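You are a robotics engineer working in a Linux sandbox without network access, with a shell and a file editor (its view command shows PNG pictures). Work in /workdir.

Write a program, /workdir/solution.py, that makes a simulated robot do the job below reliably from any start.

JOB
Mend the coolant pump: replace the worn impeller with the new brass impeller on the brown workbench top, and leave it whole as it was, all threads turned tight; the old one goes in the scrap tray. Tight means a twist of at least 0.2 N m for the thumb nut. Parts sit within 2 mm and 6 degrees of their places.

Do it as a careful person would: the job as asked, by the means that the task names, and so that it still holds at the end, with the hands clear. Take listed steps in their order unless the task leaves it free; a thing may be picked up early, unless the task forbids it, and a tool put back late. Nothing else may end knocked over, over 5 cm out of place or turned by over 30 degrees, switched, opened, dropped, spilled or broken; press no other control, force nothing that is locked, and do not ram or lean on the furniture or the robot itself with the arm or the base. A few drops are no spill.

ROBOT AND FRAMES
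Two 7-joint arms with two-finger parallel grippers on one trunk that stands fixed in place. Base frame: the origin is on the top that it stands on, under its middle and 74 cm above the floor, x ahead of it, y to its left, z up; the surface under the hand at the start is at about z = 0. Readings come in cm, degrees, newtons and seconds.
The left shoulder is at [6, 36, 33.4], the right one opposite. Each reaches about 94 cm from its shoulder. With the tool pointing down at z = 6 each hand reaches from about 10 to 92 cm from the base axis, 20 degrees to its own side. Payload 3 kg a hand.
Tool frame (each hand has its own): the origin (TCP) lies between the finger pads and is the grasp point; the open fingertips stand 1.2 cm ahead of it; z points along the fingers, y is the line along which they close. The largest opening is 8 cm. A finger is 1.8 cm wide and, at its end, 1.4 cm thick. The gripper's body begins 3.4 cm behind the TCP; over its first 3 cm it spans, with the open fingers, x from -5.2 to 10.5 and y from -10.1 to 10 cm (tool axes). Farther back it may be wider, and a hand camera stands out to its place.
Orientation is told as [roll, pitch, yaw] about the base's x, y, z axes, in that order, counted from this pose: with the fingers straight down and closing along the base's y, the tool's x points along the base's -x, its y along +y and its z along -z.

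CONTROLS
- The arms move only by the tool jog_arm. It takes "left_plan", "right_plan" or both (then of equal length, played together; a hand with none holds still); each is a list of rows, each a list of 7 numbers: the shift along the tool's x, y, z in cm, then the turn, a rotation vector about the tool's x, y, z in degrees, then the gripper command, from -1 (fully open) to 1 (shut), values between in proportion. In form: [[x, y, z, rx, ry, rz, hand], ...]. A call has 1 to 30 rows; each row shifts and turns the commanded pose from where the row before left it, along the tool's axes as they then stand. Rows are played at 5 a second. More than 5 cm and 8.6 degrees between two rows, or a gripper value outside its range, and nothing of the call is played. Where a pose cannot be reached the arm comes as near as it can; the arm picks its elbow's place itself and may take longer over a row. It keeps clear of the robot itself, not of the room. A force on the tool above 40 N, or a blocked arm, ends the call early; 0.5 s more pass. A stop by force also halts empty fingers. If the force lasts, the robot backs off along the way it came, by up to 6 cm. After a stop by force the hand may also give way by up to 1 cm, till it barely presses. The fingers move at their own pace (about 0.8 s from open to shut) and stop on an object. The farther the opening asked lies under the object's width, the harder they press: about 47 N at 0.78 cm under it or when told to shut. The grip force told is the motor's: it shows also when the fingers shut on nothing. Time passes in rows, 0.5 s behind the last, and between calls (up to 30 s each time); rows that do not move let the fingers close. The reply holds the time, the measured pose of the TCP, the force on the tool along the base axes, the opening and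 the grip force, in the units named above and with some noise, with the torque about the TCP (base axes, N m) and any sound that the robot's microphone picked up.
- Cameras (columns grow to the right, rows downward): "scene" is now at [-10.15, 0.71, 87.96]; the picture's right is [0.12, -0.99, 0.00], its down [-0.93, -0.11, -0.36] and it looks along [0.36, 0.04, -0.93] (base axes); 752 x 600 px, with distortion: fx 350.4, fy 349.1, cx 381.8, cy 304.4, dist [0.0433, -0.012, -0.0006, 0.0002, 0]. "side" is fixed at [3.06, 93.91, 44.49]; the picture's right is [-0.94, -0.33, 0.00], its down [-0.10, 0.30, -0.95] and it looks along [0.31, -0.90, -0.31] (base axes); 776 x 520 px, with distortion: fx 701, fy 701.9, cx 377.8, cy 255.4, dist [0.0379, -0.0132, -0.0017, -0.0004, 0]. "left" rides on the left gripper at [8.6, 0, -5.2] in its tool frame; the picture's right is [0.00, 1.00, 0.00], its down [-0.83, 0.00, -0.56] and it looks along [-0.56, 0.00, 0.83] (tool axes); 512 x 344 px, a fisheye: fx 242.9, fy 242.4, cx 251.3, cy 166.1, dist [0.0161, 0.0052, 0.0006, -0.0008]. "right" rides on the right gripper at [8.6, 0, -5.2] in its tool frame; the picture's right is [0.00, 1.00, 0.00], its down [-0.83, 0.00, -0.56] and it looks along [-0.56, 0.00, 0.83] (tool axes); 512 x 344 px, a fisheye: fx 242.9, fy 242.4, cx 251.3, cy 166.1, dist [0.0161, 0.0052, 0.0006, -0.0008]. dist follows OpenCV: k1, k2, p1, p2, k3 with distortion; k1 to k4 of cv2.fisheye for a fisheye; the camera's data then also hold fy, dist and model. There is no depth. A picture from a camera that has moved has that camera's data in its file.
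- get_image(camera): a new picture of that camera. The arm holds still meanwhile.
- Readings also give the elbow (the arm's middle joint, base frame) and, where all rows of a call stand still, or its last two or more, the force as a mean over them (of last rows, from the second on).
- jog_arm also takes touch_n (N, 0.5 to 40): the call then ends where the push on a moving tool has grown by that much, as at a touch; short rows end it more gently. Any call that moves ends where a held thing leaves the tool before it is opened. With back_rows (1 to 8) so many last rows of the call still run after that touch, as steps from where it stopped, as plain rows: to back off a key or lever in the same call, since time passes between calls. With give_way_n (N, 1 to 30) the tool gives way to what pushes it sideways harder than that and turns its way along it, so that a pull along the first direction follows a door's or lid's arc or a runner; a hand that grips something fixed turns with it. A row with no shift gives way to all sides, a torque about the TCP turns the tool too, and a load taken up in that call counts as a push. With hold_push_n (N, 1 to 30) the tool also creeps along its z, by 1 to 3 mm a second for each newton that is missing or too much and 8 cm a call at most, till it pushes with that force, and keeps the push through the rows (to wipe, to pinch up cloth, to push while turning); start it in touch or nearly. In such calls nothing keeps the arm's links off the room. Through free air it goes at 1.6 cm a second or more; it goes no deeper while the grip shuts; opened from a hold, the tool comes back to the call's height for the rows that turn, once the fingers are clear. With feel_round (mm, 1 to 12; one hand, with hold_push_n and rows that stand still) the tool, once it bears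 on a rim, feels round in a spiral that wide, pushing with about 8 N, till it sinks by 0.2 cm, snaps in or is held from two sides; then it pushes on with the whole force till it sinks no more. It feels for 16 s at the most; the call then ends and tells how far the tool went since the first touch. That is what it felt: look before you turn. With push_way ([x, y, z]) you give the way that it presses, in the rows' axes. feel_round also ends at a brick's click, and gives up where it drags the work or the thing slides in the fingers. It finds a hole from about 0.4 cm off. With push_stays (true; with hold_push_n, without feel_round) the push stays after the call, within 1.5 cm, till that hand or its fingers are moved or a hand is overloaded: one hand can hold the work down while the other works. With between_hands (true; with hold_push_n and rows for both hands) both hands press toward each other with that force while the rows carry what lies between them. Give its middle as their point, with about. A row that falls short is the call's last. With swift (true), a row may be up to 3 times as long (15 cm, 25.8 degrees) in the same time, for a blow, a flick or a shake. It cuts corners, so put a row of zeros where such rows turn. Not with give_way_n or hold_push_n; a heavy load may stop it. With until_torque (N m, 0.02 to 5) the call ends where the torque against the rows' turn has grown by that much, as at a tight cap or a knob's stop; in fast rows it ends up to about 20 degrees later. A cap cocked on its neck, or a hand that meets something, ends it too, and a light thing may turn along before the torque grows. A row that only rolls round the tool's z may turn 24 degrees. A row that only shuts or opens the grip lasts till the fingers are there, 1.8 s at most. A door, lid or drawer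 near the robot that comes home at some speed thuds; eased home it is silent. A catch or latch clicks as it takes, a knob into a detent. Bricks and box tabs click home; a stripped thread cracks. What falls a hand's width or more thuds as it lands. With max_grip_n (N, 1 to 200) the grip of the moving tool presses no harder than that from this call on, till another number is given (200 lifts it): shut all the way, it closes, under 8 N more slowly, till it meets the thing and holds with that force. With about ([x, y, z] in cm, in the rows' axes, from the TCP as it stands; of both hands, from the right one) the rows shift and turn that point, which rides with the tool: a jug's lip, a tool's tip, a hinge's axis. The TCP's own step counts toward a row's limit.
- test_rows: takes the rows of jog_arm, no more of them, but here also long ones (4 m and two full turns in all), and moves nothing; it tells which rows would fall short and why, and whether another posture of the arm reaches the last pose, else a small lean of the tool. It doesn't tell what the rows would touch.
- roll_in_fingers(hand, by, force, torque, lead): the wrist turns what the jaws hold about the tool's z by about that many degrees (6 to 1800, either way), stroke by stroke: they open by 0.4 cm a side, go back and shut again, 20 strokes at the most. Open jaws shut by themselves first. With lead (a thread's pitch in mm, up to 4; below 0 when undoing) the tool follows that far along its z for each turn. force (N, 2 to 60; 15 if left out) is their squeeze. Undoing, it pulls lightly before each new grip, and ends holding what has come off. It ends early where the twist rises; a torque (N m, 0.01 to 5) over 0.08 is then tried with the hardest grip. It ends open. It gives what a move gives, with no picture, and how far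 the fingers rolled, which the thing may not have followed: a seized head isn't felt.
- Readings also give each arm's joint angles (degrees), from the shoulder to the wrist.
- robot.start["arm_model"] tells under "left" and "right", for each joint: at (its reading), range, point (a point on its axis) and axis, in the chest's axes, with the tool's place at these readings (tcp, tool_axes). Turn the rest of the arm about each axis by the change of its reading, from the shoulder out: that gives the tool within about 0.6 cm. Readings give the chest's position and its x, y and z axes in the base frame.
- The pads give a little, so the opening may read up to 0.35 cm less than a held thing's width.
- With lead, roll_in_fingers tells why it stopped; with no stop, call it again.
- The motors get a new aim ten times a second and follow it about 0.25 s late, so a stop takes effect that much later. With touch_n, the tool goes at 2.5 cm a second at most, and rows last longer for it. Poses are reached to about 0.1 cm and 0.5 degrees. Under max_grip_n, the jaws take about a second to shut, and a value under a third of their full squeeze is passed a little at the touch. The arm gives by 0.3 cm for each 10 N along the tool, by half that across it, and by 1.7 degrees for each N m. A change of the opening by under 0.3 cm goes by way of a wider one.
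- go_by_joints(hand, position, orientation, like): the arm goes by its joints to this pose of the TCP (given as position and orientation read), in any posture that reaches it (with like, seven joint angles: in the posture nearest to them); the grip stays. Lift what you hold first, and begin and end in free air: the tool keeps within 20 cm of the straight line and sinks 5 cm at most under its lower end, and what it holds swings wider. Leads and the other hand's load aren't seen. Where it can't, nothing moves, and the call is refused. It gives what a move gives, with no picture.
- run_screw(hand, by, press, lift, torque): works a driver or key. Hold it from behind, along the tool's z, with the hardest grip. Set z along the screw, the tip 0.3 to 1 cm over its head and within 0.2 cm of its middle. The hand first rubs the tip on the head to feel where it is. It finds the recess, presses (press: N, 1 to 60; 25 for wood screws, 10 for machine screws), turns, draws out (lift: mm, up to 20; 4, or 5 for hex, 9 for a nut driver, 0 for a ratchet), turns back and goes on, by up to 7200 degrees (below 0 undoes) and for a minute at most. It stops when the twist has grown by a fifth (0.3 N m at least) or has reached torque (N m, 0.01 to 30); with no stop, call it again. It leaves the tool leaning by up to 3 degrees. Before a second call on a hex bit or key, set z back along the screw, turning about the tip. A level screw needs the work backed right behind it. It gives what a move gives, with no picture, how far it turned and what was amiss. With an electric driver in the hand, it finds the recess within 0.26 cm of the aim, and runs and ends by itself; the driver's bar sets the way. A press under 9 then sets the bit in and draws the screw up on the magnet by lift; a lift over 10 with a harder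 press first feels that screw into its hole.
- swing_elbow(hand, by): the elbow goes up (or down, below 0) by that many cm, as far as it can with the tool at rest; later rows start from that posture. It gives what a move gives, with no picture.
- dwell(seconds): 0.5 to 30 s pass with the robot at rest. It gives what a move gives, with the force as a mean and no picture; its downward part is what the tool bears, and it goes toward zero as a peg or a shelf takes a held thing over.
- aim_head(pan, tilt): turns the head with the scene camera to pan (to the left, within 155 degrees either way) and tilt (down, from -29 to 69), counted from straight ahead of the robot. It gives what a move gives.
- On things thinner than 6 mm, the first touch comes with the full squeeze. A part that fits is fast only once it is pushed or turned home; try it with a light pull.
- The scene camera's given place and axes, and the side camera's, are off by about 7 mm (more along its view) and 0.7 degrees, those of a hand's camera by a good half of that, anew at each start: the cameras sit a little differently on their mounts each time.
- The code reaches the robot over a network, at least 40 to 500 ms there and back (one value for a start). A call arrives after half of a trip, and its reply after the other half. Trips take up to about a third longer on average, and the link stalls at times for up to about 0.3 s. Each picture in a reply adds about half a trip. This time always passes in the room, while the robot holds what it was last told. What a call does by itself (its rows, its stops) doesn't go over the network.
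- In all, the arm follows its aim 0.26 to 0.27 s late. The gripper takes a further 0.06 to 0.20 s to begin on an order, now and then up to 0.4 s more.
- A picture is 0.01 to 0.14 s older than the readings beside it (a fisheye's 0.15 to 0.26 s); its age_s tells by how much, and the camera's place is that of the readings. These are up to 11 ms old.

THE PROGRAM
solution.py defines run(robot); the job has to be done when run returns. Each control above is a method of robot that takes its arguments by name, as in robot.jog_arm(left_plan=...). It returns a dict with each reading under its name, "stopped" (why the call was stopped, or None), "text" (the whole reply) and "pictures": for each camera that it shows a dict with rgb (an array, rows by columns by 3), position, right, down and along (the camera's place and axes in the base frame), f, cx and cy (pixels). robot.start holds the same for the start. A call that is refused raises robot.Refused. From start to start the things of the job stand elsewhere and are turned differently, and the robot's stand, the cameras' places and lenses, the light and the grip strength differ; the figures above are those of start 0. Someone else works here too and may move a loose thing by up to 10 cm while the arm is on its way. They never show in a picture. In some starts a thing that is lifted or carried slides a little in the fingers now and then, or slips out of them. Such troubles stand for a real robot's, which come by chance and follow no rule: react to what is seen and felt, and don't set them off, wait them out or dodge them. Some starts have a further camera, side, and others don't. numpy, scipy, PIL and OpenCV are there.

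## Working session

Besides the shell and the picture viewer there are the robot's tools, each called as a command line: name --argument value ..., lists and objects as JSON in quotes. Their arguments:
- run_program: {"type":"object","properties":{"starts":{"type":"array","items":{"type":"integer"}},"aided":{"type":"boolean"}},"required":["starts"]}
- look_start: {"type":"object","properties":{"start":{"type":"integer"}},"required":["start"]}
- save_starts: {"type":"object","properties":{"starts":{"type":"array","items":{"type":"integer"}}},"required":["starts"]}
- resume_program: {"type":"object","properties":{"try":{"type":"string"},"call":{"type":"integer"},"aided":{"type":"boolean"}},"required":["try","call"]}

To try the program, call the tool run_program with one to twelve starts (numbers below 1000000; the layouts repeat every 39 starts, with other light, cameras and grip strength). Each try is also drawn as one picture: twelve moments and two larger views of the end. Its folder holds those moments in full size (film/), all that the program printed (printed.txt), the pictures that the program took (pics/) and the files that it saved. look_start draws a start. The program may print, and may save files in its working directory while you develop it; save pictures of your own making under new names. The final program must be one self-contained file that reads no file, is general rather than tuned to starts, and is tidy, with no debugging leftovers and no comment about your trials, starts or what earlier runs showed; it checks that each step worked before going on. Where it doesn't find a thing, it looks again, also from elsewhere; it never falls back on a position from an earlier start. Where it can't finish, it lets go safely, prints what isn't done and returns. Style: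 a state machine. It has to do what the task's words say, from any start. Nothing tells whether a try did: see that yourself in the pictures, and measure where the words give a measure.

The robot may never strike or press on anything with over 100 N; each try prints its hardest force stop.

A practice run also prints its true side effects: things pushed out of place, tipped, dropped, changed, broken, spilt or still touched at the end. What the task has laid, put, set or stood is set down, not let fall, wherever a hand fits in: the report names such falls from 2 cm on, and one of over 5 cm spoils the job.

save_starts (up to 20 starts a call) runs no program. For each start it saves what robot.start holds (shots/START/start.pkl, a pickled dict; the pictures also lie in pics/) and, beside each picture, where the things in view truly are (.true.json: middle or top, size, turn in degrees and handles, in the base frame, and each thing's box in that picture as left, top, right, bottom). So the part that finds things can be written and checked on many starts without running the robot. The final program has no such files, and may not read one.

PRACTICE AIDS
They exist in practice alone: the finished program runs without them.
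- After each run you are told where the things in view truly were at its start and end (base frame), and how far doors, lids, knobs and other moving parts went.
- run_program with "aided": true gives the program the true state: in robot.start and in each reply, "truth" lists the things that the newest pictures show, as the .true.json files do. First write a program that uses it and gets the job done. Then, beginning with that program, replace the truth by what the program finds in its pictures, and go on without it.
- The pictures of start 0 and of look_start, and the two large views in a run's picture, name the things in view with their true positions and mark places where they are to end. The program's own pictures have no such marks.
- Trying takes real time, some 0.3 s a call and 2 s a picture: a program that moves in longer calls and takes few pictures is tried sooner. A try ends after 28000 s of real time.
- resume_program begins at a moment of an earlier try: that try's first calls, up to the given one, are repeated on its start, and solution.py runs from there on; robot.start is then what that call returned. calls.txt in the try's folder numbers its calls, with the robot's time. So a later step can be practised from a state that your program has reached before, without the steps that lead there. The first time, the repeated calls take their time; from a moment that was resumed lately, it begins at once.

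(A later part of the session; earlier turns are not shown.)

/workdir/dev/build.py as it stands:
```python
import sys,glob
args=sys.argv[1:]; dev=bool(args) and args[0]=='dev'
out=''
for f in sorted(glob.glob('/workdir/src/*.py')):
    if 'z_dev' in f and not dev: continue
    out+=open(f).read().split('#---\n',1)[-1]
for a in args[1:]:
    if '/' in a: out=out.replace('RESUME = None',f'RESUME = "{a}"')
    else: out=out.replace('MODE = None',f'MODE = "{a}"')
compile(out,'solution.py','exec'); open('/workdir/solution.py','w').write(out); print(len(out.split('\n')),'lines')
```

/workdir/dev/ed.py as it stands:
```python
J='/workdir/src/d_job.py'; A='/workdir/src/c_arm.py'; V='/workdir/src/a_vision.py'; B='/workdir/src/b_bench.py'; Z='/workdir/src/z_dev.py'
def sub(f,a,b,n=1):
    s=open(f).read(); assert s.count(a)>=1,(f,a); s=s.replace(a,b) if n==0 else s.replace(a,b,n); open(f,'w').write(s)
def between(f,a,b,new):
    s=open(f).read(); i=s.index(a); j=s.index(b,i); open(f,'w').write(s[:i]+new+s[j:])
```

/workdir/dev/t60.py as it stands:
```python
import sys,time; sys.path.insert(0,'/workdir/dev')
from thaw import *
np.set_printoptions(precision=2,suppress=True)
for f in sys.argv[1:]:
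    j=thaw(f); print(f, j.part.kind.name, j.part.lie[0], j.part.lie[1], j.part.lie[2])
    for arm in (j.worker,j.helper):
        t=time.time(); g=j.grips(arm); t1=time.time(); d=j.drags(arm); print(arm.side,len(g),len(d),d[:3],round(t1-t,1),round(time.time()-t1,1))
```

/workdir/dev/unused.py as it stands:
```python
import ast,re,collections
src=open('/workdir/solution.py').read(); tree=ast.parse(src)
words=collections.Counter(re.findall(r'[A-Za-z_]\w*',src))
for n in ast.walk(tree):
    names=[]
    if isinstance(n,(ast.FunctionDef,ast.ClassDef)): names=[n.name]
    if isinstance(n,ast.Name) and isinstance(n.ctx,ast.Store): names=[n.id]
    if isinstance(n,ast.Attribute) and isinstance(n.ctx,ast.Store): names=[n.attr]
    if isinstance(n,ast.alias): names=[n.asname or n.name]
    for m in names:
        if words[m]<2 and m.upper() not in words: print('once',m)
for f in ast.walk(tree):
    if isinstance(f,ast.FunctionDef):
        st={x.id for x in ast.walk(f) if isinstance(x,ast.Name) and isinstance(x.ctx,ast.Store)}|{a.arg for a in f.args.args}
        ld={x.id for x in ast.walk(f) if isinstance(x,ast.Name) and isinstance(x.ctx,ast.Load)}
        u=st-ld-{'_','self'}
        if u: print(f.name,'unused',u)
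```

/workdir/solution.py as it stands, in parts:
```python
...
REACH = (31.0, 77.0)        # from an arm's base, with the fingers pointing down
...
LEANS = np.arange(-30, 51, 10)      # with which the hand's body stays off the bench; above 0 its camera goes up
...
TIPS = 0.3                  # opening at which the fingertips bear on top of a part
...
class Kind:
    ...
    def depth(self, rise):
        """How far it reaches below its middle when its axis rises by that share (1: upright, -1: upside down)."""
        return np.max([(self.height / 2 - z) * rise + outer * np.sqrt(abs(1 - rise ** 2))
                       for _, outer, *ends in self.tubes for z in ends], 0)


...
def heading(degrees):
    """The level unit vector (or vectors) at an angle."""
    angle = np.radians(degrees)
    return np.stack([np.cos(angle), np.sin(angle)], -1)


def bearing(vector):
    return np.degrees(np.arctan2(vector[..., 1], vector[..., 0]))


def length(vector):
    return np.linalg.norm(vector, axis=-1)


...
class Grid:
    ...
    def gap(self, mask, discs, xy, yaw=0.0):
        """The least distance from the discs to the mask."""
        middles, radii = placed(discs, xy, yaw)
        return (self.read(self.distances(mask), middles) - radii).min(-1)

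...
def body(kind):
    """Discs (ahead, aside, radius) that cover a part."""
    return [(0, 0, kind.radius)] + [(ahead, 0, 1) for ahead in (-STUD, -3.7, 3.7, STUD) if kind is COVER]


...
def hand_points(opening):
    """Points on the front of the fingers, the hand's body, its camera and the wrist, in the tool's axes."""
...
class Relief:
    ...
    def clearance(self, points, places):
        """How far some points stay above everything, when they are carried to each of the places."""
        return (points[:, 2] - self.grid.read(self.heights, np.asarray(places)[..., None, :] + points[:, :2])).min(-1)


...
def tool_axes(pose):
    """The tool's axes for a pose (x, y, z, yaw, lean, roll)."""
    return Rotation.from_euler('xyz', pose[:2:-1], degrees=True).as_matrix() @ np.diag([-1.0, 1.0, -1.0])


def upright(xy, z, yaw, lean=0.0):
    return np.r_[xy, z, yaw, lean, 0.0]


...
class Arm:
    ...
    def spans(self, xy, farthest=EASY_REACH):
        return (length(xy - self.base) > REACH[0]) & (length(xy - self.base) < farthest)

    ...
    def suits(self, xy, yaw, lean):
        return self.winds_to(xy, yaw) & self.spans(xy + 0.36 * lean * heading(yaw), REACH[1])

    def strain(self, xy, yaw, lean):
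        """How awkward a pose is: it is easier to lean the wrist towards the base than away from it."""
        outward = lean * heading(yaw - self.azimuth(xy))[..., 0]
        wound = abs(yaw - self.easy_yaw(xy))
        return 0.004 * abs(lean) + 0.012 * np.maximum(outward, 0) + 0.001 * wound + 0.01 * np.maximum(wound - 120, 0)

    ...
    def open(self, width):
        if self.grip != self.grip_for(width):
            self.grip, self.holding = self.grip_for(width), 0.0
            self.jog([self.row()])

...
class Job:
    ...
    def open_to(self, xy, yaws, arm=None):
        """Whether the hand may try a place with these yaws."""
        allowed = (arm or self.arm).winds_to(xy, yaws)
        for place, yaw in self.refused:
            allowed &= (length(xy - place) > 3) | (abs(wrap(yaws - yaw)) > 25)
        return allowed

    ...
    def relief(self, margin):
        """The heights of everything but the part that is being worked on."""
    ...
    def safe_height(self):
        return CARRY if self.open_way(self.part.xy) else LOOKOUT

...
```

```bash
cd /workdir && sed -n '/== DRAG/,/== SEARCH/p' runs/044_start206/log.txt | cut -c1-200; python dev/build.py && python dev/unused.py; diff my/clean_B.py solution.py; awk 'length>128' solution.py | head; nproc
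```

```text
== DRAG cover call 286 t 580.0 cpu 75
  287 t589.9 jog_26  [22.34, -13.44, 30.18] [0.1, 0.3, -21.8] F [-0.2, 0.4, -1.1] Tz 0.0 gap 2.11 0.0 el [8, 29, 65] J [85, -3, -13]  
  288 test 4 None
  289 t594.5 jog_19  [46.96, 2.75, 13.43] [0.2, -20.1, -34.5] F [0.2, -0.1, 0.4] Tz 0.03 gap 2.11 0.1 el [15, 24, 62] J [64, 15, -21]  
  290 t595.6 jog_1  [46.95, 2.74, 13.44] [0.2, -20.1, -34.5] F [0.28, 0.29, -0.42] Tz 0.01 gap 0.19 0.1 el [15, 24, 62] J [64, 15, -21]  
  291 t599.5 jog_16 touch=4 [46.74, 2.43, 5.55] [0.0, -20.2, -34.7] F [1.3, 0.6, -0.1] Tz -0.01 gap 0.19 0.0 el [21, 20, 57] J [45, 27, 1]  
  292 t600.3 jog_1  [46.73, 2.47, 5.56] [-0.1, -19.9, -35.0] F [-0.2, -0.3, -0.5] Tz -0.03 gap 0.19 0.1 el [21, 21, 58] J [45, 27, 1]  
  293 t601.2 jog_1  [46.93, 2.58, 5.63] [-0.1, -19.9, -35.0] F [-0.4, -0.5, -0.6] Tz 0.0 gap 0.19 0.1 el [21, 21, 58] J [44, 27, 1]  
  294 t604.3 jog_21 touch=4 [46.89, 2.63, 3.66] [-0.1, -19.9, -35.0] F [0.3, 0.6, -0.8] Tz -0.02 gap 0.19 0.2 el [23, 20, 56] J [42, 30, 3] STOP stopped in row 12 (left hand): the force 
  295 t609.7 jog_24 hold_=5 [43.02, -4.23, 3.65] [0.0, -20.0, -34.9] F [0.2, 0.9, 6.4] Tz 0.0 gap 0.19 0.0 el [18, 15, 56] J [61, 32, -6]  
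  296 t611.6 jog_6  [42.99, -4.29, 6.49] [-0.1, -20.0, -35.0] F [-0.7, 0.2, -0.4] Tz 0.02 gap 0.19 0.1 el [16, 17, 58] J [66, 28, -12]  
== SEARCH cover call 296 t 611.6 cpu 75
1867 lines
43a44
> TIPS = 0.3                  # opening at which the fingertips bear on top of a part
859a861,865
>     def slide(self, shift):
>         """Move level by a shift, bearing down lightly."""
>         rows = self.rows(self.pose, [self.pose + np.r_[shift, 0, 0, 0, 0]], 0.4)
>         self.jog([self.row()] * 3 + rows, hold_push_n=5, push_way=(-tool_axes(self.pose)[2]).tolist())
> 
966a973
>     DRAG = auto()           # draw it into the open where no grip fits
1701,1703c1708,1734
<     def retrieve(self):
<         part, (middle, axis, _) = self.part, self.part.lie
<         height = CARRY if self.open_way(part.xy) else LOOKOUT
---
>     def drags(self, arm):
>         """The ways for an arm to drag the lost part into the open, the best first: the pose on top of it, and the shift."""
>         part, (middle, axis, lugs), relief = self.part, self.part.lie, self.relief(0.3)
>         foot, top = middle[2] - part.kind.depth(axis[2]), middle[2] + part.kind.depth(-axis[2])
>         paths = np.linspace(0, 8 * heading(np.arange(0, 360, 15)), 17)
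>         room, leeway = (relief.grid.gap(relief.heights > foot + above, discs, part.xy + paths, bearing(lugs))
>                         for above, discs in ((0.3, body(part.kind)), (4, [(0, 0, 0)])))
>         passable = np.logical_and.accumulate(room > np.minimum(room[0], 0) - 0.3) & arm.spans(part.xy + paths, REACH[1] + 8)
>         merit = 2 * np.minimum(room, 3) + np.minimum(leeway, 11) - 0.1 * length(paths)
>         gain = np.where(passable, merit - merit[0], 0)
>         shift, options = paths[np.unravel_index(np.argmax(gain), gain.shape)], []
>         for yaw, lean in product(self.pump_yaw + np.arange(-355, 360, 10), LEANS):
>             pose = upright(part.xy, top, yaw, lean)
>             points = hand_points(TIPS) @ tool_axes(pose).T
>             pose[:3] -= points[points[:, 2] < points[:, 2].min() + 0.01].mean(0)
>             way = np.linspace(pose[:2], pose[:2] + shift, 9)
>             if gain.max() > 1 and arm.suits(way, yaw, lean).all() and self.open_to(pose[:2], yaw, arm):
>                 clear = pose[2] + relief.clearance(points, way).min()
>                 options += [(arm.strain(pose[:2], yaw, lean) - 0.3 * min(clear, 1), pose, shift)] * bool(clear > 0.15)
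>         return [drag for _, *drag in sorted(options, key=lambda option: option[0])[:60]]
> 
>     @property
>     def safe_height(self):
>         return CARRY if self.open_way(self.part.xy) else LOOKOUT
> 
>     def come_over(self, ways):
>         """Bring a hand over the lost part in the first of its ways that is in reach, and return that; None if none is."""
1705c1736
<             for goal, width, opening in self.grips(arm):
---
>             for goal, *rest in ways(arm):
1707,1719c1738,1772
<                 if arm.pose[2] < height - 1:
<                     arm.rise(height - arm.pose[2])
<                 if arm.reach_first([goal]) is None:
<                     continue
<                 self.refused.append((goal[:2], goal[3]))    # unless it works
<                 self.surround(goal, opening, middle[2] + part.kind.depth(-axis[2]))
<                 arm.close(width, tolerance=0.7)
<                 self.refused.pop()
<                 self.take(part.lie)
<                 part.regrip = True
<                 arm.lift(height)
<                 return State.CHOOSE
<         raise Trouble(f'the {part.kind.name} lies where no hand can grip it')
---
>                 if arm.pose[2] < self.safe_height - 1:
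>                     arm.rise(self.safe_height - arm.pose[2])
>                 if arm.reach_first([goal]) is not None:
>                     self.refused.append((goal[:2], goal[3]))    # unless it works
>                     return goal, *rest
>         return None
> 
>     def retrieve(self):
>         part, (middle, axis, _) = self.part, self.part.lie
>         way = self.come_over(self.grips)
>         if way is None:
>             return State.DRAG
>         goal, width, opening = way
>         self.surround(goal, opening, middle[2] + part.kind.depth(-axis[2]))
>         self.arm.close(width, tolerance=0.7)
>         self.refused.pop()
>         self.take(part.lie)
>         part.regrip = True
>         self.arm.lift(self.safe_height)
>         return State.CHOOSE
> 
>     def drag(self):
>         part, way = self.part, self.come_over(self.drags)
>         if way is None:
>             raise Trouble(f'the {part.kind.name} lies where no hand can grip it')
>         arm, (goal, shift) = self.arm, way
>         arm.open(TIPS)
>         arm.approach(goal, 1.6)
>         if not arm.lower(goal - [0, 0, part.kind.height - 0.2, 0, 0, 0], 0.2) or arm.pose[2] > goal[2] + 0.8:
>             raise Trouble(f'the fingertips do not come to rest on the {part.kind.name}')
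>         arm.slide(shift)
>         self.refused.pop()
>         part.xy = part.xy + shift
>         arm.rise(3.0)
>         return State.SEARCH
2
```

View /workdir/runs/044_start206/film.png

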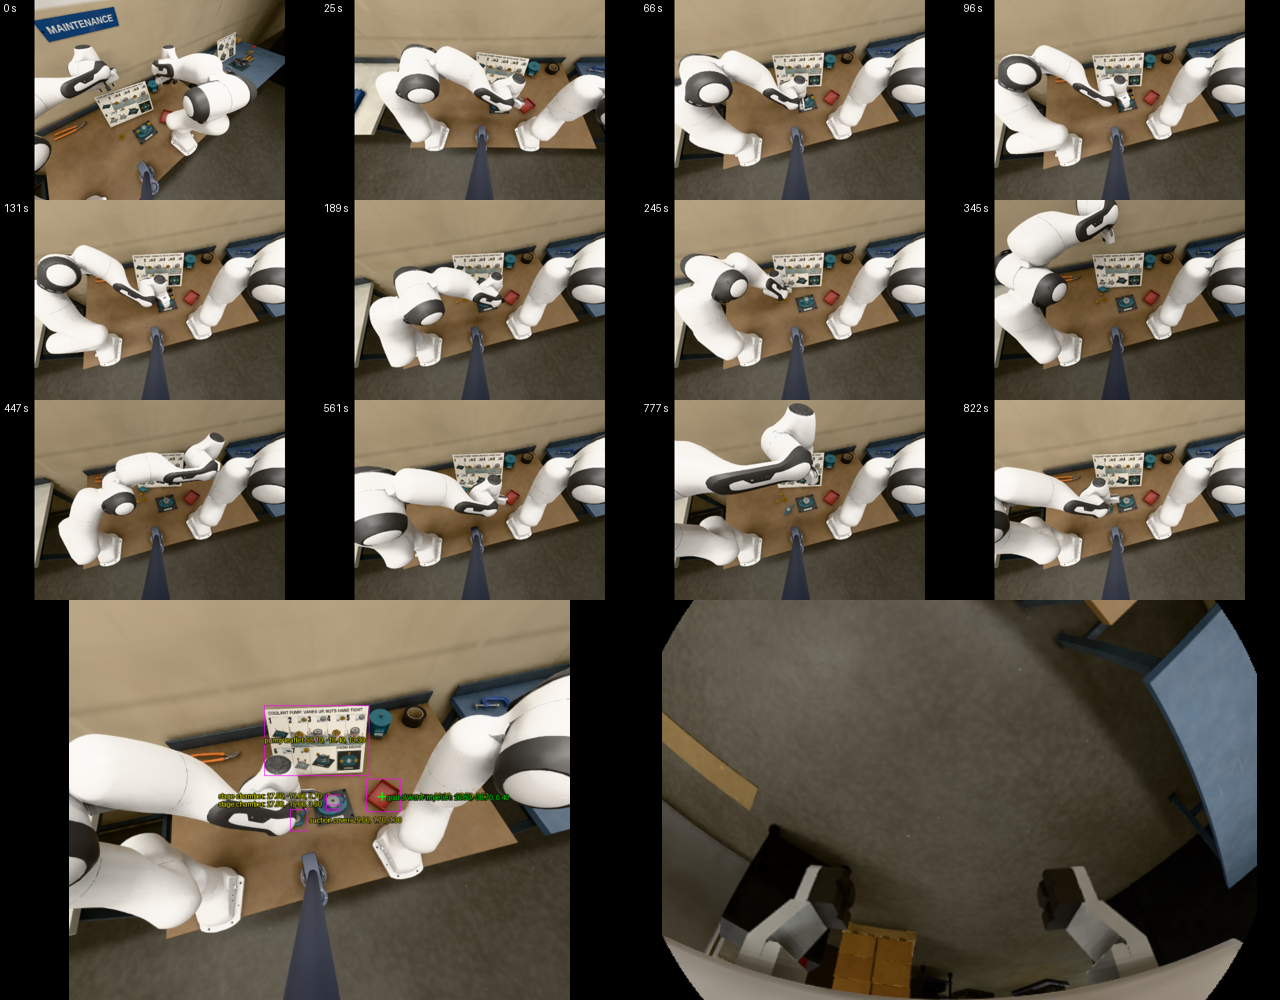

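```bash
cd /workdir && PYTHONPATH=dev python - <<'E'
from ed import *
between(J, "    def drags(self, arm):", "    @property\n    def safe_height", '''    def way_out(self, arm, relief):
        """The shift that gives the lost part the most room; None if none gives it much more."""
        part, (middle, axis, lugs) = self.part, self.part.lie
        foot = middle[2] - part.kind.depth(axis[2])
        shifts = np.linspace(0, 8 * heading(np.arange(0, 360, 15)), 17)
        places = part.xy + shifts
        room = relief.grid.gap(relief.heights > foot + 0.3, body(part.kind), places, bearing(lugs))
        leeway = relief.grid.gap(relief.heights > foot + 4, [(0, 0, 0)], places)
        passable = np.logical_and.accumulate(room > np.minimum(room[0], 0) - 0.3) & arm.spans(places, REACH[1] + 8)
        merit = 2 * np.minimum(room, 3) + np.minimum(leeway, 11) - 0.1 * length(shifts)
        gain = np.where(passable, merit - merit[0], 0)
        return shifts[np.unravel_index(np.argmax(gain), gain.shape)] if gain.max() > 1 else None

    def drags(self, arm):
        """The ways for an arm to drag the lost part into the open, the best first: the pose on top of it, and the shift."""
        part, (middle, axis, _), relief, options = self.part, self.part.lie, self.relief(0.3), []
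        shift = self.way_out(arm, relief)
        if shift is None:
            return []
        for yaw, lean in product(self.pump_yaw + np.arange(-355, 360, 10), LEANS):
            pose = upright(part.xy, middle[2] + part.kind.depth(-axis[2]), yaw, lean)
            points = hand_points(TIPS) @ tool_axes(pose).T
            pose[:3] -= points[points[:, 2] < points[:, 2].min() + 0.01].mean(0)
            path = np.linspace(pose[:2], pose[:2] + shift, 9)
            clear = pose[2] + relief.clearance(points, path).min()
            if clear > 0.15 and arm.suits(path, yaw, lean).all() and self.open_to(pose[:2], yaw, arm):
                options.append((arm.strain(pose[:2], yaw, lean) - 0.3 * min(clear, 1), pose, shift))
        return [drag for _, *drag in sorted(options, key=lambda option: option[0])[:60]]

''')
sub(J, "    def safe_height(self):\n", '    def safe_height(self):\n        """The height at which the hand gets from the pump to the lost part."""\n')
E
python dev/t60.py runs/044_start206/s0286.pkl runs/038_start15/s0277.pkl runs/041_start29/s0532.pkl && python dev/build.py && python dev/unused.py; grep -nE "open\(.*['\"]|pickle|truth|import os" solution.py; cp solution.py my/clean_C.py; cp -r src my/src_C
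```

```text
runs/044_start206/s0286.pkl cover [46.5   2.81  1.21] [ 0.  0. -1.] [0.41 0.91 0.  ]
left 0 37 [[array([ 46.85,   2.56,   3.94, -34.86, -20.  ,   0.  ]), array([-4.  , -6.93])], [array([ 46.89,   2.63,   3.94, -24.86, -20.  ,   0.  ]), array([-4.  , -6.93])], [array([ 46.92,   2.7 ,   3.94, -14.86, -20.  ,   0.  ]), array([-4.  , -6.93])]] 0.7 0.4
right 0 39 [[array([ 46.93,   2.85,   3.94,   5.14, -20.  ,   0.  ]), array([-4.  , -6.93])], [array([ 46.93,   2.78,   3.94,  -4.86, -20.  ,   0.  ]), array([-4.  , -6.93])], [array([ 46.92,   2.7 ,   3.94, -14.86, -20.  ,   0.  ]), array([-4.  , -6.93])]] 0.6 0.4
runs/038_start15/s0277.pkl thumb nut [1.85 5.91 1.27] [-0.25 -0.43 -0.87] [-0.96  0.    0.28]
left 0 0 [] 0.7 0.5
right 0 0 [] 0.7 0.5
runs/041_start29/s0532.pkl chamber [ 13.01 -26.18   1.19] [ 0.  0. -1.] [-1.  0. -0.]
left 0 0 [] 0.7 0.5
right 0 0 [] 0.7 0.3
1876 lines
894:            self.open(self.reading('finger_gap') + 1.4)
905:            self.open(max(self.reading('finger_gap'), width) + 1.4)
```

run_program --starts '[301,302,303,304,305,306,307,308,309,310,311,312]'

```text
start 301: the program ran to its end; ended at 861 s after 442 calls; force stops 0; side effects: none; picture: runs/045_start301/film.png
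truly, at the start (base frame, cm): brass impeller middle [16.7, -4.7, 0.9], turned 6.0 degrees; stage chamber middle [27.5, -15.0, 3.5], turned -90.0 degrees; stage chamber middle [27.5, -15.0, 5.6], turned -90.0 degrees; suction cover middle [27.5, -15.0, 7.9], turned -90.0 degrees; thumb nut middle [27.5, -9.8, 8.7], turned -90.0 degrees; thumb nut middle [27.5, -20.2, 8.7], turned -90.0 degrees; scrap top [24.7, -33.9, 0.4], turned -88.0 degrees; pump leaflet middle [60.4, -12.3, 13.3], turned -105.0 degrees; electric motor middle [64.5, -49.8, 5.6], turned -110.0 degrees; scrap tray middle [24.7, -33.9, 1.5], turned -88.0 degrees
truly, at the end (base frame, cm): brass impeller middle [27.5, -15.0, 3.1], turned 30.0 degrees; stage chamber middle [27.5, -15.0, 3.5], turned -91.0 degrees; stage chamber middle [27.5, -15.0, 5.6], turned -90.0 degrees; suction cover middle [27.6, -15.0, 7.9], turned -90.0 degrees; thumb nut middle [27.5, -9.8, 8.7], turned 18.0 degrees; thumb nut middle [27.5, -20.2, 8.7], turned -119.0 degrees; worn impeller middle [24.7, -33.8, 1.3], turned -138.0 degrees; scrap top [24.7, -34.0, 0.4], turned -88.0 degrees
The pump is mended, and the worn impeller lies in the scrap tray.

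start 302: the program ran to its end; ended at 1380 s after 604 calls; force stops 0; side effects: none; picture: runs/045_start302/film.png
truly, at the start (base frame, cm): brass impeller middle [16.0, -8.8, 0.9], turned 82.0 degrees; stage chamber middle [22.5, -25.0, 3.5], turned -90.0 degrees; stage chamber middle [22.5, -25.0, 5.6], turned -90.0 degrees; suction cover middle [22.5, -25.0, 7.9], turned -90.0 degrees; thumb nut middle [22.5, -19.8, 8.7], turned -90.0 degrees; thumb nut middle [22.5, -30.2, 8.7], turned -90.0 degrees; scrap top [33.2, -56.2, 0.4], turned -79.0 degrees; pump leaflet middle [55.1, -20.5, 13.3], turned -91.0 degrees; electric motor middle [59.5, -59.8, 5.6], turned -110.0 degrees; scrap tray middle [33.2, -56.2, 1.5], turned -79.0 degrees; water pump pliers middle [62.9, 24.9, 0.8], turned -98.0 degrees
truly, at the end (base frame, cm): brass impeller middle [22.5, -25.0, 3.1], turned -29.0 degrees; stage chamber middle [22.5, -25.0, 3.5], turned -89.0 degrees; stage chamber middle [22.5, -25.0, 5.6], turned -90.0 degrees; suction cover middle [22.5, -25.0, 7.9], turned -90.0 degrees; thumb nut middle [22.5, -19.8, 8.7], turned -74.0 degrees; thumb nut middle [22.5, -30.2, 8.7], turned 162.0 degrees; worn impeller middle [33.2, -56.5, 1.3], turned 25.0 degrees; scrap top [33.2, -56.2, 0.4], turned -79.0 degrees
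park: the part has left the fingers
tighten: a thumb nut still turned
The pump is mended, and the worn impeller lies in the scrap tray.

start 303: the program ran to its end; ended at 963 s after 477 calls; force stops 0; side effects: none; picture: runs/045_start303/film.png
truly, at the start (base frame, cm): brass impeller middle [18.0, 1.4, 0.9], turned 120.0 degrees; stage chamber middle [30.0, -19.5, 3.5], turned -45.0 degrees; stage chamber middle [30.0, -19.5, 5.6], turned -45.0 degrees; suction cover middle [30.0, -19.5, 7.9], turned -45.0 degrees; thumb nut middle [26.4, -15.8, 8.7], turned -45.0 degrees; thumb nut middle [33.7, -23.1, 8.7], turned -45.0 degrees; scrap top [59.5, -30.1, 0.4], turned -40.0 degrees; pump leaflet middle [46.4, 5.0, 13.3], turned -29.0 degrees; scrap tray middle [59.5, -30.1, 1.5], turned -40.0 degrees; electric motor middle [80.8, -17.9, 5.6], turned -65.0 degrees
truly, at the end (base frame, cm): brass impeller middle [30.0, -19.5, 3.1], turned 135.0 degrees; stage chamber middle [30.1, -19.4, 3.5], turned -45.0 degrees; stage chamber middle [30.1, -19.4, 5.6], turned -45.0 degrees; suction cover middle [30.1, -19.5, 7.9], turned -46.0 degrees; thumb nut middle [26.4, -15.8, 8.7], turned 56.0 degrees; thumb nut middle [33.7, -23.1, 8.6], turned 154.0 degrees; worn impeller middle [59.8, -30.2, 1.3], turned 9.0 degrees; scrap top [59.6, -30.1, 0.4], turned -40.0 degrees; pump leaflet middle [46.4, 5.0, 13.3], turned -29.0 degrees
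The pump is mended, and the worn impeller lies in the scrap tray.

start 304: the program ran to its end; ended at 885 s after 444 calls; force stops 0; side effects: none; picture: runs/045_start304/film.png
truly, at the start (base frame, cm): brass impeller middle [36.4, 3.6, 0.9], turned 63.0 degrees; stage chamber middle [27.5, -15.0, 3.5], turned -90.0 degrees; stage chamber middle [27.5, -15.0, 5.6], turned -90.0 degrees; suction cover middle [27.5, -15.0, 7.9], turned -90.0 degrees; thumb nut middle [27.5, -9.8, 8.7], turned -90.0 degrees; thumb nut middle [27.5, -20.2, 8.7], turned -90.0 degrees; scrap top [32.5, -45.1, 0.4], turned -98.0 degrees; pump leaflet middle [57.4, -12.4, 13.3], turned -87.0 degrees; scrap tray middle [32.5, -45.1, 1.5], turned -98.0 degrees; electric motor middle [64.5, -49.8, 5.6], turned -110.0 degrees
truly, at the end (base frame, cm): brass impeller middle [27.5, -15.0, 3.1], turned -91.0 degrees; stage chamber middle [27.5, -15.0, 3.5], turned -91.0 degrees; stage chamber middle [27.5, -15.0, 5.6], turned -91.0 degrees; suction cover middle [27.5, -15.0, 7.9], turned -91.0 degrees; thumb nut middle [27.5, -9.8, 8.7], turned -36.0 degrees; thumb nut middle [27.5, -20.2, 8.6], turned -52.0 degrees; worn impeller middle [31.8, -42.6, 1.3], turned 173.0 degrees; scrap top [32.5, -45.1, 0.4], turned -98.0 degrees
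The pump is mended, and the worn impeller lies in the scrap tray.

start 305: the program ran to its end; ended at 934 s after 436 calls; force stops 0; side effects: none; picture: runs/045_start305/film.png
truly, at the start (base frame, cm): brass impeller middle [26.1, 2.4, 0.9], turned 150.0 degrees; stage chamber middle [27.5, -20.0, 3.5], turned -90.0 degrees; stage chamber middle [27.5, -20.0, 5.6], turned -90.0 degrees; suction cover middle [27.5, -20.0, 7.9], turned -90.0 degrees; thumb nut middle [27.5, -14.8, 8.7], turned -90.0 degrees; thumb nut middle [27.5, -25.2, 8.7], turned -90.0 degrees; scrap top [34.4, -45.4, 0.4], turned -84.0 degrees; scrap tray middle [34.4, -45.4, 1.5], turned -84.0 degrees; electric motor middle [64.5, -54.8, 5.6], turned -110.0 degrees; pump leaflet middle [56.8, -18.9, 13.3], turned -104.0 degrees
truly, at the end (base frame, cm): brass impeller middle [27.5, -20.0, 3.1], turned 31.0 degrees; stage chamber middle [27.5, -20.0, 3.5], turned -90.0 degrees; stage chamber middle [27.5, -20.0, 5.6], turned -90.0 degrees; suction cover middle [27.5, -20.0, 7.9], turned -90.0 degrees; thumb nut middle [27.5, -14.8, 8.7], turned -173.0 degrees; thumb nut middle [27.5, -25.2, 8.7], turned -110.0 degrees; worn impeller middle [33.0, -42.9, 1.3], turned 174.0 degrees; scrap top [34.3, -45.4, 0.4], turned -84.0 degrees
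The pump is mended, and the worn impeller lies in the scrap tray.

start 306: the program ran to its end; ended at 1106 s after 558 calls; force stops 0; side effects: none; picture: runs/045_start306/film.png
truly, at the start (base frame, cm): brass impeller middle [16.6, -9.2, 0.9], turned -130.0 degrees; stage chamber middle [30.0, -19.5, 3.5], turned -45.0 degrees; stage chamber middle [30.0, -19.5, 5.6], turned -45.0 degrees; suction cover middle [30.0, -19.5, 7.9], turned -45.0 degrees; thumb nut middle [26.4, -15.8, 8.7], turned -45.0 degrees; thumb nut middle [33.7, -23.1, 8.7], turned -45.0 degrees; scrap top [42.2, -36.6, 0.4], turned -30.0 degrees; pump leaflet middle [52.2, -3.6, 13.3], turned -44.0 degrees; scrap tray middle [42.2, -36.6, 1.5], turned -30.0 degrees; electric motor middle [80.8, -17.9, 5.6], turned -65.0 degrees
truly, at the end (base frame, cm): brass impeller middle [30.1, -19.4, 3.1], turned 135.0 degrees; stage chamber middle [30.1, -19.5, 3.4], turned -45.0 degrees; stage chamber middle [30.0, -19.5, 5.6], turned 34.0 degrees; suction cover middle [30.0, -19.4, 7.9], turned -45.0 degrees; thumb nut middle [26.4, -15.8, 8.7], turned 102.0 degrees; thumb nut middle [33.7, -23.1, 8.7], turned -8.0 degrees; worn impeller middle [42.0, -36.3, 1.3], turned 35.0 degrees; scrap top [42.2, -36.6, 0.4], turned -30.0 degrees
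pick: the fingers shut to 0.01 cm instead of 5.73 cm
retrieve: something is in the way
The pump is mended, and the worn impeller lies in the scrap tray.

start 307: the program ran to its end; ended at 1017 s after 475 calls; force stops 0; side effects: none; picture: runs/045_start307/film.png
truly, at the start (base frame, cm): brass impeller middle [21.6, -5.2, 0.9], turned 57.0 degrees; stage chamber middle [30.1, -19.4, 3.5], turned -45.0 degrees; stage chamber middle [30.1, -19.4, 5.6], turned -45.0 degrees; suction cover middle [30.1, -19.4, 7.9], turned -45.0 degrees; thumb nut middle [26.4, -15.8, 8.7], turned -45.0 degrees; thumb nut middle [33.7, -23.1, 8.7], turned -45.0 degrees; scrap top [45.0, -41.6, 0.4], turned -45.0 degrees; pump leaflet middle [53.5, 5.5, 13.3], turned -49.0 degrees; scrap tray middle [45.0, -41.6, 1.5], turned -45.0 degrees; electric motor middle [80.8, -17.9, 5.6], turned -65.0 degrees
truly, at the end (base frame, cm): brass impeller middle [30.1, -19.4, 3.1], turned 15.0 degrees; stage chamber middle [30.1, -19.4, 3.5], turned -45.0 degrees; stage chamber middle [30.1, -19.4, 5.6], turned -45.0 degrees; suction cover middle [30.1, -19.4, 7.9], turned -45.0 degrees; thumb nut middle [26.4, -15.8, 8.7], turned 18.0 degrees; thumb nut middle [33.7, -23.1, 8.7], turned -125.0 degrees; worn impeller middle [44.8, -41.4, 1.3], turned 27.0 degrees; scrap top [45.1, -41.7, 0.4], turned -45.0 degrees; pump leaflet middle [53.5, 5.5, 13.3], turned -49.0 degrees
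The pump is mended, and the worn impeller lies in the scrap tray.

start 308: the program ran to its end; ended at 1127 s after 606 calls; force stops 0; side effects: none; picture: runs/045_start308/film.png
truly, at the start (base frame, cm): brass impeller middle [15.6, -0.5, 0.9], turned 3.0 degrees; stage chamber middle [30.0, -19.5, 3.5], turned -45.0 degrees; stage chamber middle [30.0, -19.5, 5.6], turned -45.0 degrees; suction cover middle [30.0, -19.5, 7.9], turned -45.0 degrees; thumb nut middle [26.4, -15.8, 8.7], turned -45.0 degrees; thumb nut middle [33.7, -23.1, 8.7], turned -45.0 degrees; scrap top [45.6, -38.7, 0.4], turned -76.0 degrees; pump leaflet middle [52.7, -1.5, 13.3], turned -55.0 degrees; electric motor middle [80.8, -17.9, 5.6], turned -65.0 degrees; scrap tray middle [45.6, -38.7, 1.5], turned -76.0 degrees
truly, at the end (base frame, cm): brass impeller middle [30.1, -19.5, 3.1], turned 75.0 degrees; stage chamber middle [30.1, -19.4, 3.5], turned -46.0 degrees; stage chamber middle [30.1, -19.4, 5.7], turned -45.0 degrees; suction cover middle [10.6, -26.6, 1.3], turned -43.0 degrees; thumb nut middle [30.0, -2.0, 0.8], turned 85.0 degrees; thumb nut middle [24.1, 0.8, 0.8], turned -19.0 degrees; worn impeller middle [21.9, -4.9, 0.9], turned -13.0 degrees; scrap top [45.6, -38.7, 0.4], turned -76.0 degrees
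fit: the part has left the fingers
drag: the cover lies where no hand can grip it
drag: the cover lies where no hand can grip it
drag: the cover lies where no hand can grip it
drag: the cover lies where no hand can grip it
drag: the cover lies where no hand can grip it
Not done: the cover is not on the pump; the thumb nut is not on the pump; the worn impeller is not in the scrap tray; the thumb nuts are not known to be tight.

start 309: the program ran to its end; ended at 1011 s after 524 calls; force stops 0; side effects: none; picture: runs/045_start309/film.png
truly, at the start (base frame, cm): brass impeller middle [32.2, -7.2, 0.9], turned 23.0 degrees; stage chamber middle [22.5, -20.0, 3.5], turned -90.0 degrees; stage chamber middle [22.5, -20.0, 5.6], turned -90.0 degrees; suction cover middle [22.5, -20.0, 7.9], turned -90.0 degrees; thumb nut middle [22.5, -14.8, 8.7], turned -90.0 degrees; thumb nut middle [22.5, -25.2, 8.7], turned -90.0 degrees; scrap top [34.1, -40.7, 0.4], turned -84.0 degrees; pump leaflet middle [57.9, -12.2, 13.3], turned -83.0 degrees; scrap tray middle [34.1, -40.7, 1.5], turned -84.0 degrees; electric motor middle [59.5, -54.8, 5.6], turned -110.0 degrees
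truly, at the end (base frame, cm): brass impeller middle [22.5, -20.0, 3.1], turned -90.0 degrees; stage chamber middle [22.5, -20.0, 3.5], turned -90.0 degrees; stage chamber middle [22.5, -20.0, 5.6], turned -90.0 degrees; suction cover middle [22.5, -20.0, 7.9], turned -90.0 degrees; thumb nut middle [22.5, -14.8, 8.7], turned -54.0 degrees; thumb nut middle [22.5, -25.2, 8.7], turned -178.0 degrees; worn impeller middle [33.1, -38.3, 1.3], turned 175.0 degrees; scrap top [34.0, -40.7, 0.4], turned -84.0 degrees
tighten: a thumb nut still turned
The pump is mended, and the worn impeller lies in the scrap tray.

start 310: the program ran to its end; ended at 1224 s after 537 calls; force stops 0; side effects: none; picture: runs/045_start310/film.png
truly, at the start (base frame, cm): brass impeller middle [19.1, -10.3, 0.9], turned -147.0 degrees; stage chamber middle [27.5, -25.0, 3.5], turned -90.0 degrees; stage chamber middle [27.5, -25.0, 5.6], turned -90.0 degrees; suction cover middle [27.5, -25.0, 7.9], turned -90.0 degrees; thumb nut middle [27.5, -19.8, 8.7], turned -90.0 degrees; thumb nut middle [27.5, -30.2, 8.7], turned -90.0 degrees; scrap top [30.7, -48.5, 0.4], turned -116.0 degrees; pump leaflet middle [55.2, -22.4, 13.3], turned -89.0 degrees; electric motor middle [64.5, -59.8, 5.6], turned -110.0 degrees; scrap tray middle [30.7, -48.5, 1.5], turned -116.0 degrees
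truly, at the end (base frame, cm): brass impeller middle [27.5, -25.0, 3.1], turned 90.0 degrees; stage chamber middle [27.5, -25.0, 3.5], turned -90.0 degrees; stage chamber middle [27.5, -25.0, 5.6], turned -90.0 degrees; suction cover middle [27.5, -25.0, 7.9], turned -91.0 degrees; thumb nut middle [27.5, -19.8, 8.7], turned 27.0 degrees; thumb nut middle [27.5, -30.2, 8.6], turned 65.0 degrees; worn impeller middle [30.6, -45.8, 1.3], turned 141.0 degrees; scrap top [30.7, -48.5, 0.4], turned -116.0 degrees
park: the part has left the fingers
The pump is mended, and the worn impeller lies in the scrap tray.

start 311: the program ran to its end; ended at 1103 s after 510 calls; force stops 0; side effects: none; picture: runs/045_start311/film.png
truly, at the start (base frame, cm): brass impeller middle [18.4, -10.9, 0.9], turned -101.0 degrees; stage chamber middle [30.1, -19.4, 3.5], turned -45.0 degrees; stage chamber middle [30.1, -19.4, 5.6], turned -45.0 degrees; suction cover middle [30.1, -19.4, 7.9], turned -45.0 degrees; thumb nut middle [26.4, -15.8, 8.7], turned -45.0 degrees; thumb nut middle [33.7, -23.1, 8.7], turned -45.0 degrees; scrap top [56.4, -35.2, 0.4], turned -76.0 degrees; pump leaflet middle [42.6, 0.0, 13.3], turned -31.0 degrees; electric motor middle [80.8, -17.9, 5.6], turned -65.0 degrees
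truly, at the end (base frame, cm): brass impeller middle [30.1, -19.4, 3.1], turned -165.0 degrees; stage chamber middle [30.0, -19.4, 3.5], turned -46.0 degrees; stage chamber middle [30.0, -19.4, 5.6], turned -45.0 degrees; suction cover middle [30.1, -19.5, 7.9], turned -46.0 degrees; thumb nut middle [26.4, -15.8, 8.7], turned 78.0 degrees; thumb nut middle [33.7, -23.1, 8.6], turned -63.0 degrees; worn impeller middle [56.5, -35.0, 1.3], turned 126.0 degrees; scrap top [56.4, -35.2, 0.4], turned -76.0 degrees; pump leaflet middle [42.6, 0.0, 13.3], turned -31.0 degrees
lift_off: the part has left the fingers
The pump is mended, and the worn impeller lies in the scrap tray.

start 312: the program ran to its end; ended at 1010 s after 514 calls; force stops 0; side effects: none; picture: runs/045_start312/film.png
truly, at the start (base frame, cm): brass impeller middle [30.7, 31.3, 0.9], turned -89.0 degrees; stage chamber middle [22.5, 20.0, 3.5], turned -90.0 degrees; stage chamber middle [22.5, 20.0, 5.6], turned -90.0 degrees; suction cover middle [22.5, 20.0, 7.9], turned -90.0 degrees; thumb nut middle [22.5, 25.2, 8.7], turned -90.0 degrees; thumb nut middle [22.5, 14.8, 8.7], turned -90.0 degrees; scrap top [20.1, -9.9, 0.4], turned -73.0 degrees; pump leaflet middle [55.4, 18.5, 13.3], turned -87.0 degrees; electric motor middle [59.5, -14.8, 5.6], turned -110.0 degrees
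truly, at the end (base frame, cm): brass impeller middle [22.5, 20.0, 3.1], turned 150.0 degrees; stage chamber middle [22.5, 20.0, 3.4], turned -91.0 degrees; stage chamber middle [22.5, 20.0, 5.6], turned -90.0 degrees; suction cover middle [22.4, 20.0, 7.9], turned -90.0 degrees; thumb nut middle [22.5, 25.2, 8.7], turned -172.0 degrees; thumb nut middle [22.5, 14.8, 8.7], turned 42.0 degrees; worn impeller middle [19.8, -10.0, 1.3], turned -61.0 degrees; scrap top [20.1, -9.9, 0.4], turned -73.0 degrees; scrap tray middle [20.1, -9.9, 1.5], turned -73.0 degrees
The pump is mended, and the worn impeller lies in the scrap tray.
```

```bash
cd /workdir && cmp solution.py my/clean_C.py && echo same; ls runs/045_start308/pics | grep png | sort -n | tr '\n' ' '; echo; awk '{print $4}' runs/045_start308/calls.txt | tail -300 | sort | uniq -c; ls runs/045_start306/pics | grep png | sort -n | tr '\n' ' '
python - <<'E'
from PIL import Image, ImageDraw
import os
def fs(r): 
    d=f'/workdir/runs/045_start{r}/pics/'; return [d+f for f in sorted([f for f in os.listdir(d) if f.endswith('.png') and 'scene' not in f and not f.startswith('000')], key=lambda f:int(f.split('_')[0]))]
a=fs(308)[-3:]; b=fs(306)
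W=Image.new('RGB',(1536,344*3))
for i,f in enumerate(a+b[9:10]+b[11:12]+b[-16:-4:3]):
    im=Image.open(f).convert('RGB'); ImageDraw.Draw(im).text((5,5),f[23:],fill=(255,0,0)); W.paste(im,(512*(i%3),344*(i//3)))
W.save('/workdir/my/m308.png')
E
```

```text
same
000_left.png 000_right.png 000_scene.png 000_side.png 005_scene.png 014_left.png 019_left.png 024_left.png 029_left.png 036_scene.png 042_left.png 047_left.png 096_left.png 139_left.png 157_left.png 175_left.png 179_left.png 197_left.png 216_left.png 220_left.png 238_left.png 244_left.png 266_left.png 286_left.png 310_left.png 330_left.png 346_left.png 350_left.png 355_left.png 365_left.png 371_left.png 383_left.png 393_left.png 399_left.png 410_left.png 421_left.png 427_left.png 438_left.png 449_left.png 455_left.png 466_left.png 476_left.png 483_left.png 494_left.png 504_left.png 510_left.png 522_left.png 532_left.png 538_left.png 550_left.png 560_left.png 566_left.png 577_left.png 588_left.png 594_left.png 605_left.png 615_left.png 621_left.png 633_left.png 643_left.png 649_left.png 660_left.png 
     34 get_image
     68 jog_arm
    198 test_rows
000_left.png 000_right.png 000_scene.png 000_side.png 005_scene.png 013_left.png 018_left.png 023_left.png 027_left.png 033_scene.png 039_left.png 044_left.png 091_left.png 135_left.png 153_left.png 172_left.png 176_left.png 194_left.png 212_left.png 216_left.png 235_left.png 240_left.png 263_left.png 282_left.png 305_left.png 318_left.png 322_left.png 326_left.png 331_left.png 335_left.png 339_left.png 348_left.png 352_left.png 356_left.png 361_left.png 365_left.png 369_left.png 390_left.png 395_left.png 399_left.png 404_left.png 408_left.png 412_left.png 418_left.png 436_left.png 454_left.png 488_left.png 594_right.png 604_right.png 611_right.png 
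```

View /workdir/my/m308.png

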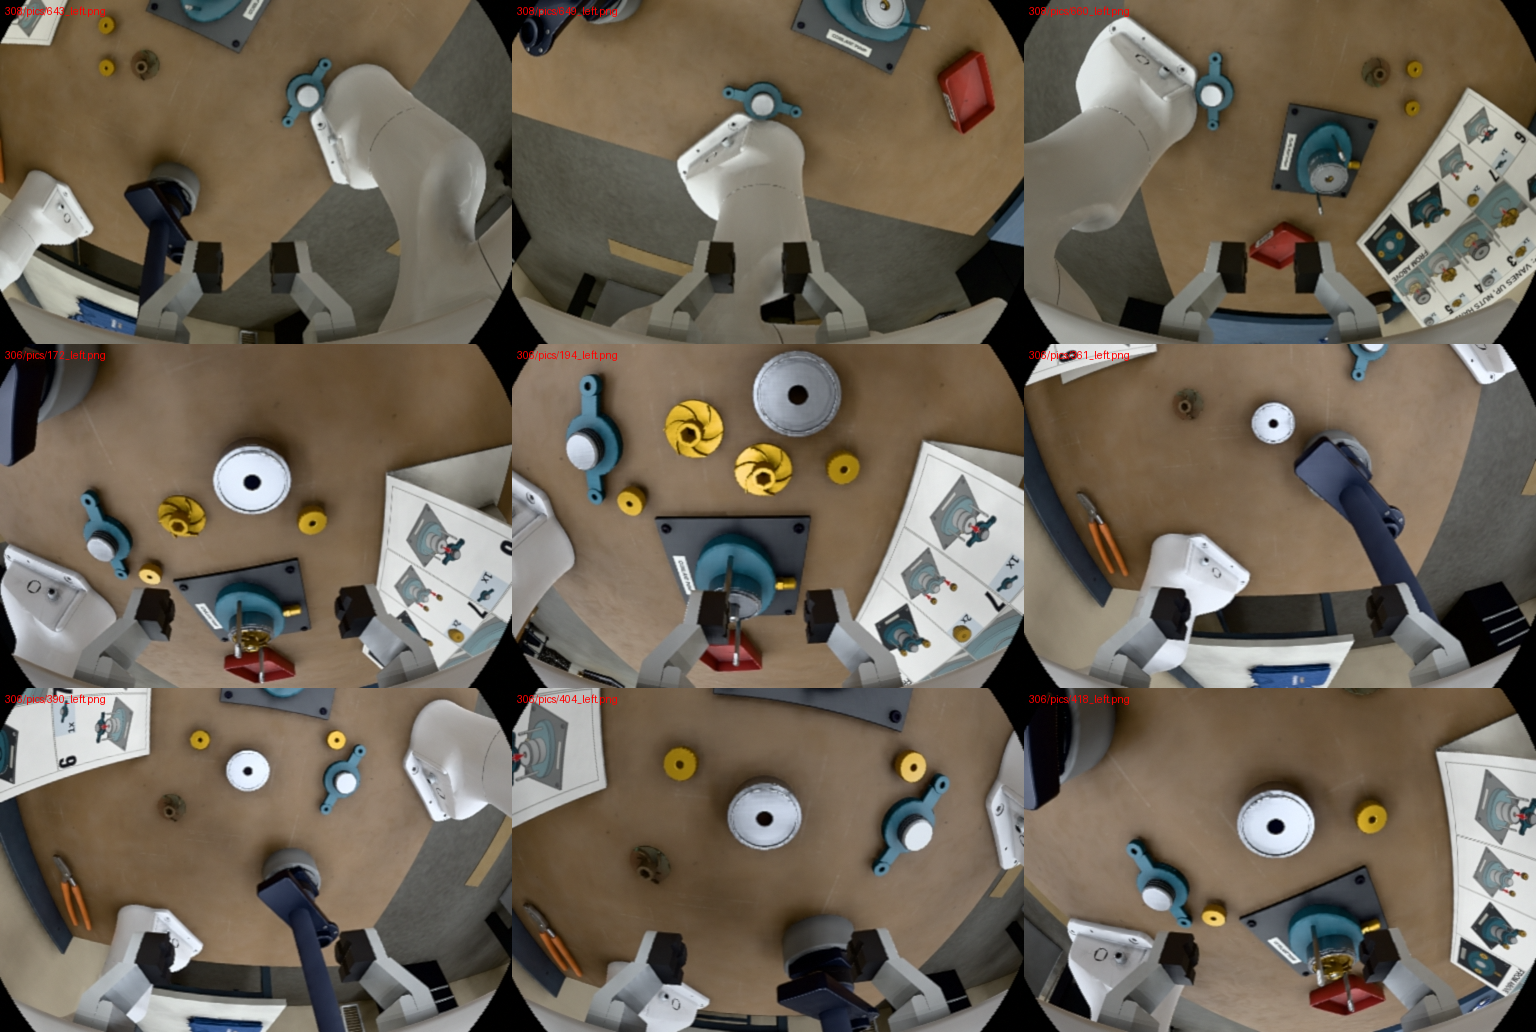

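View /workdir/runs/045_start306/film.png

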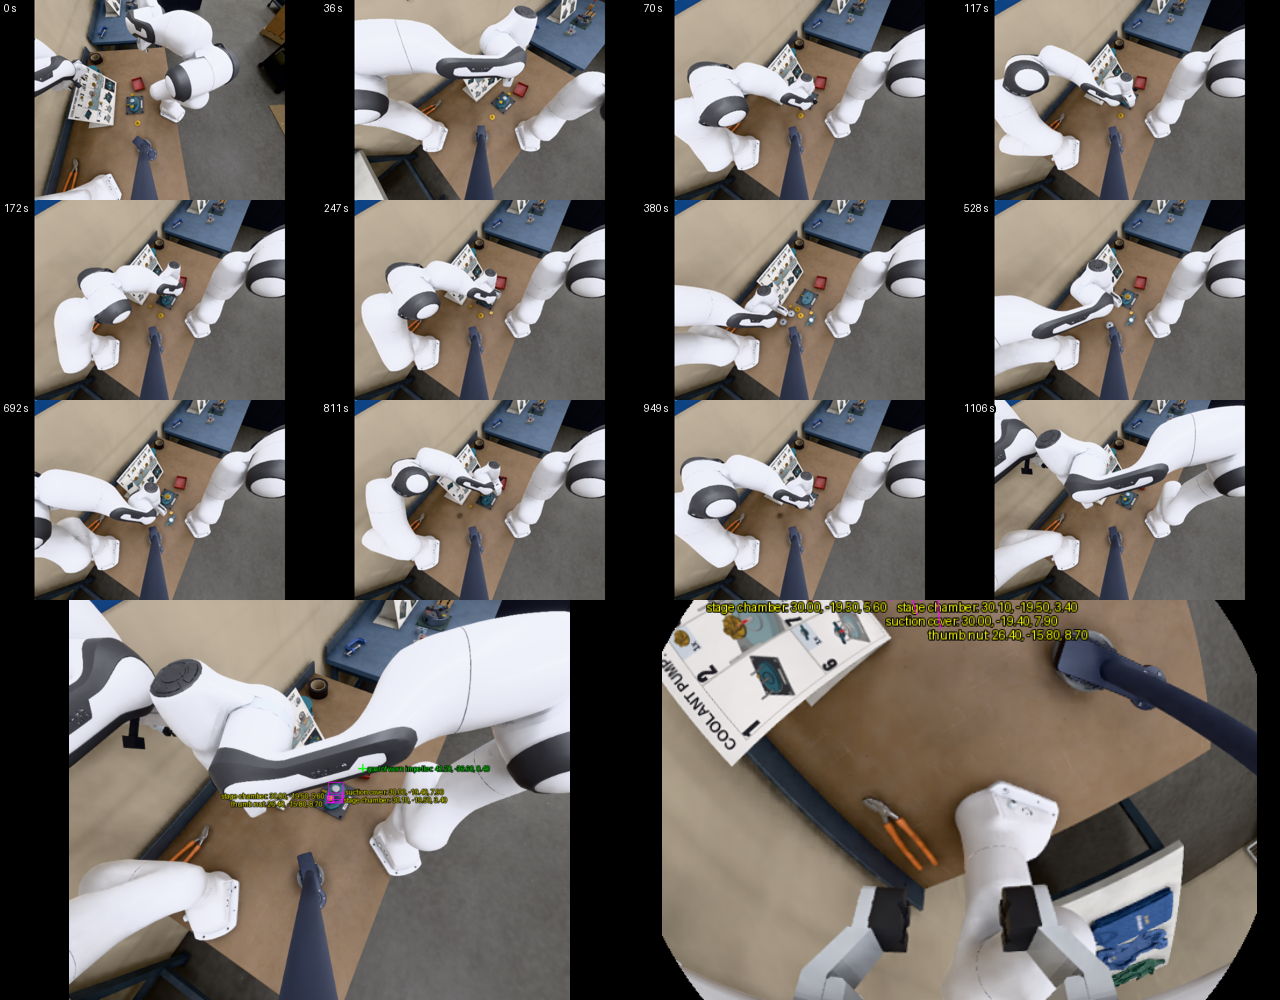

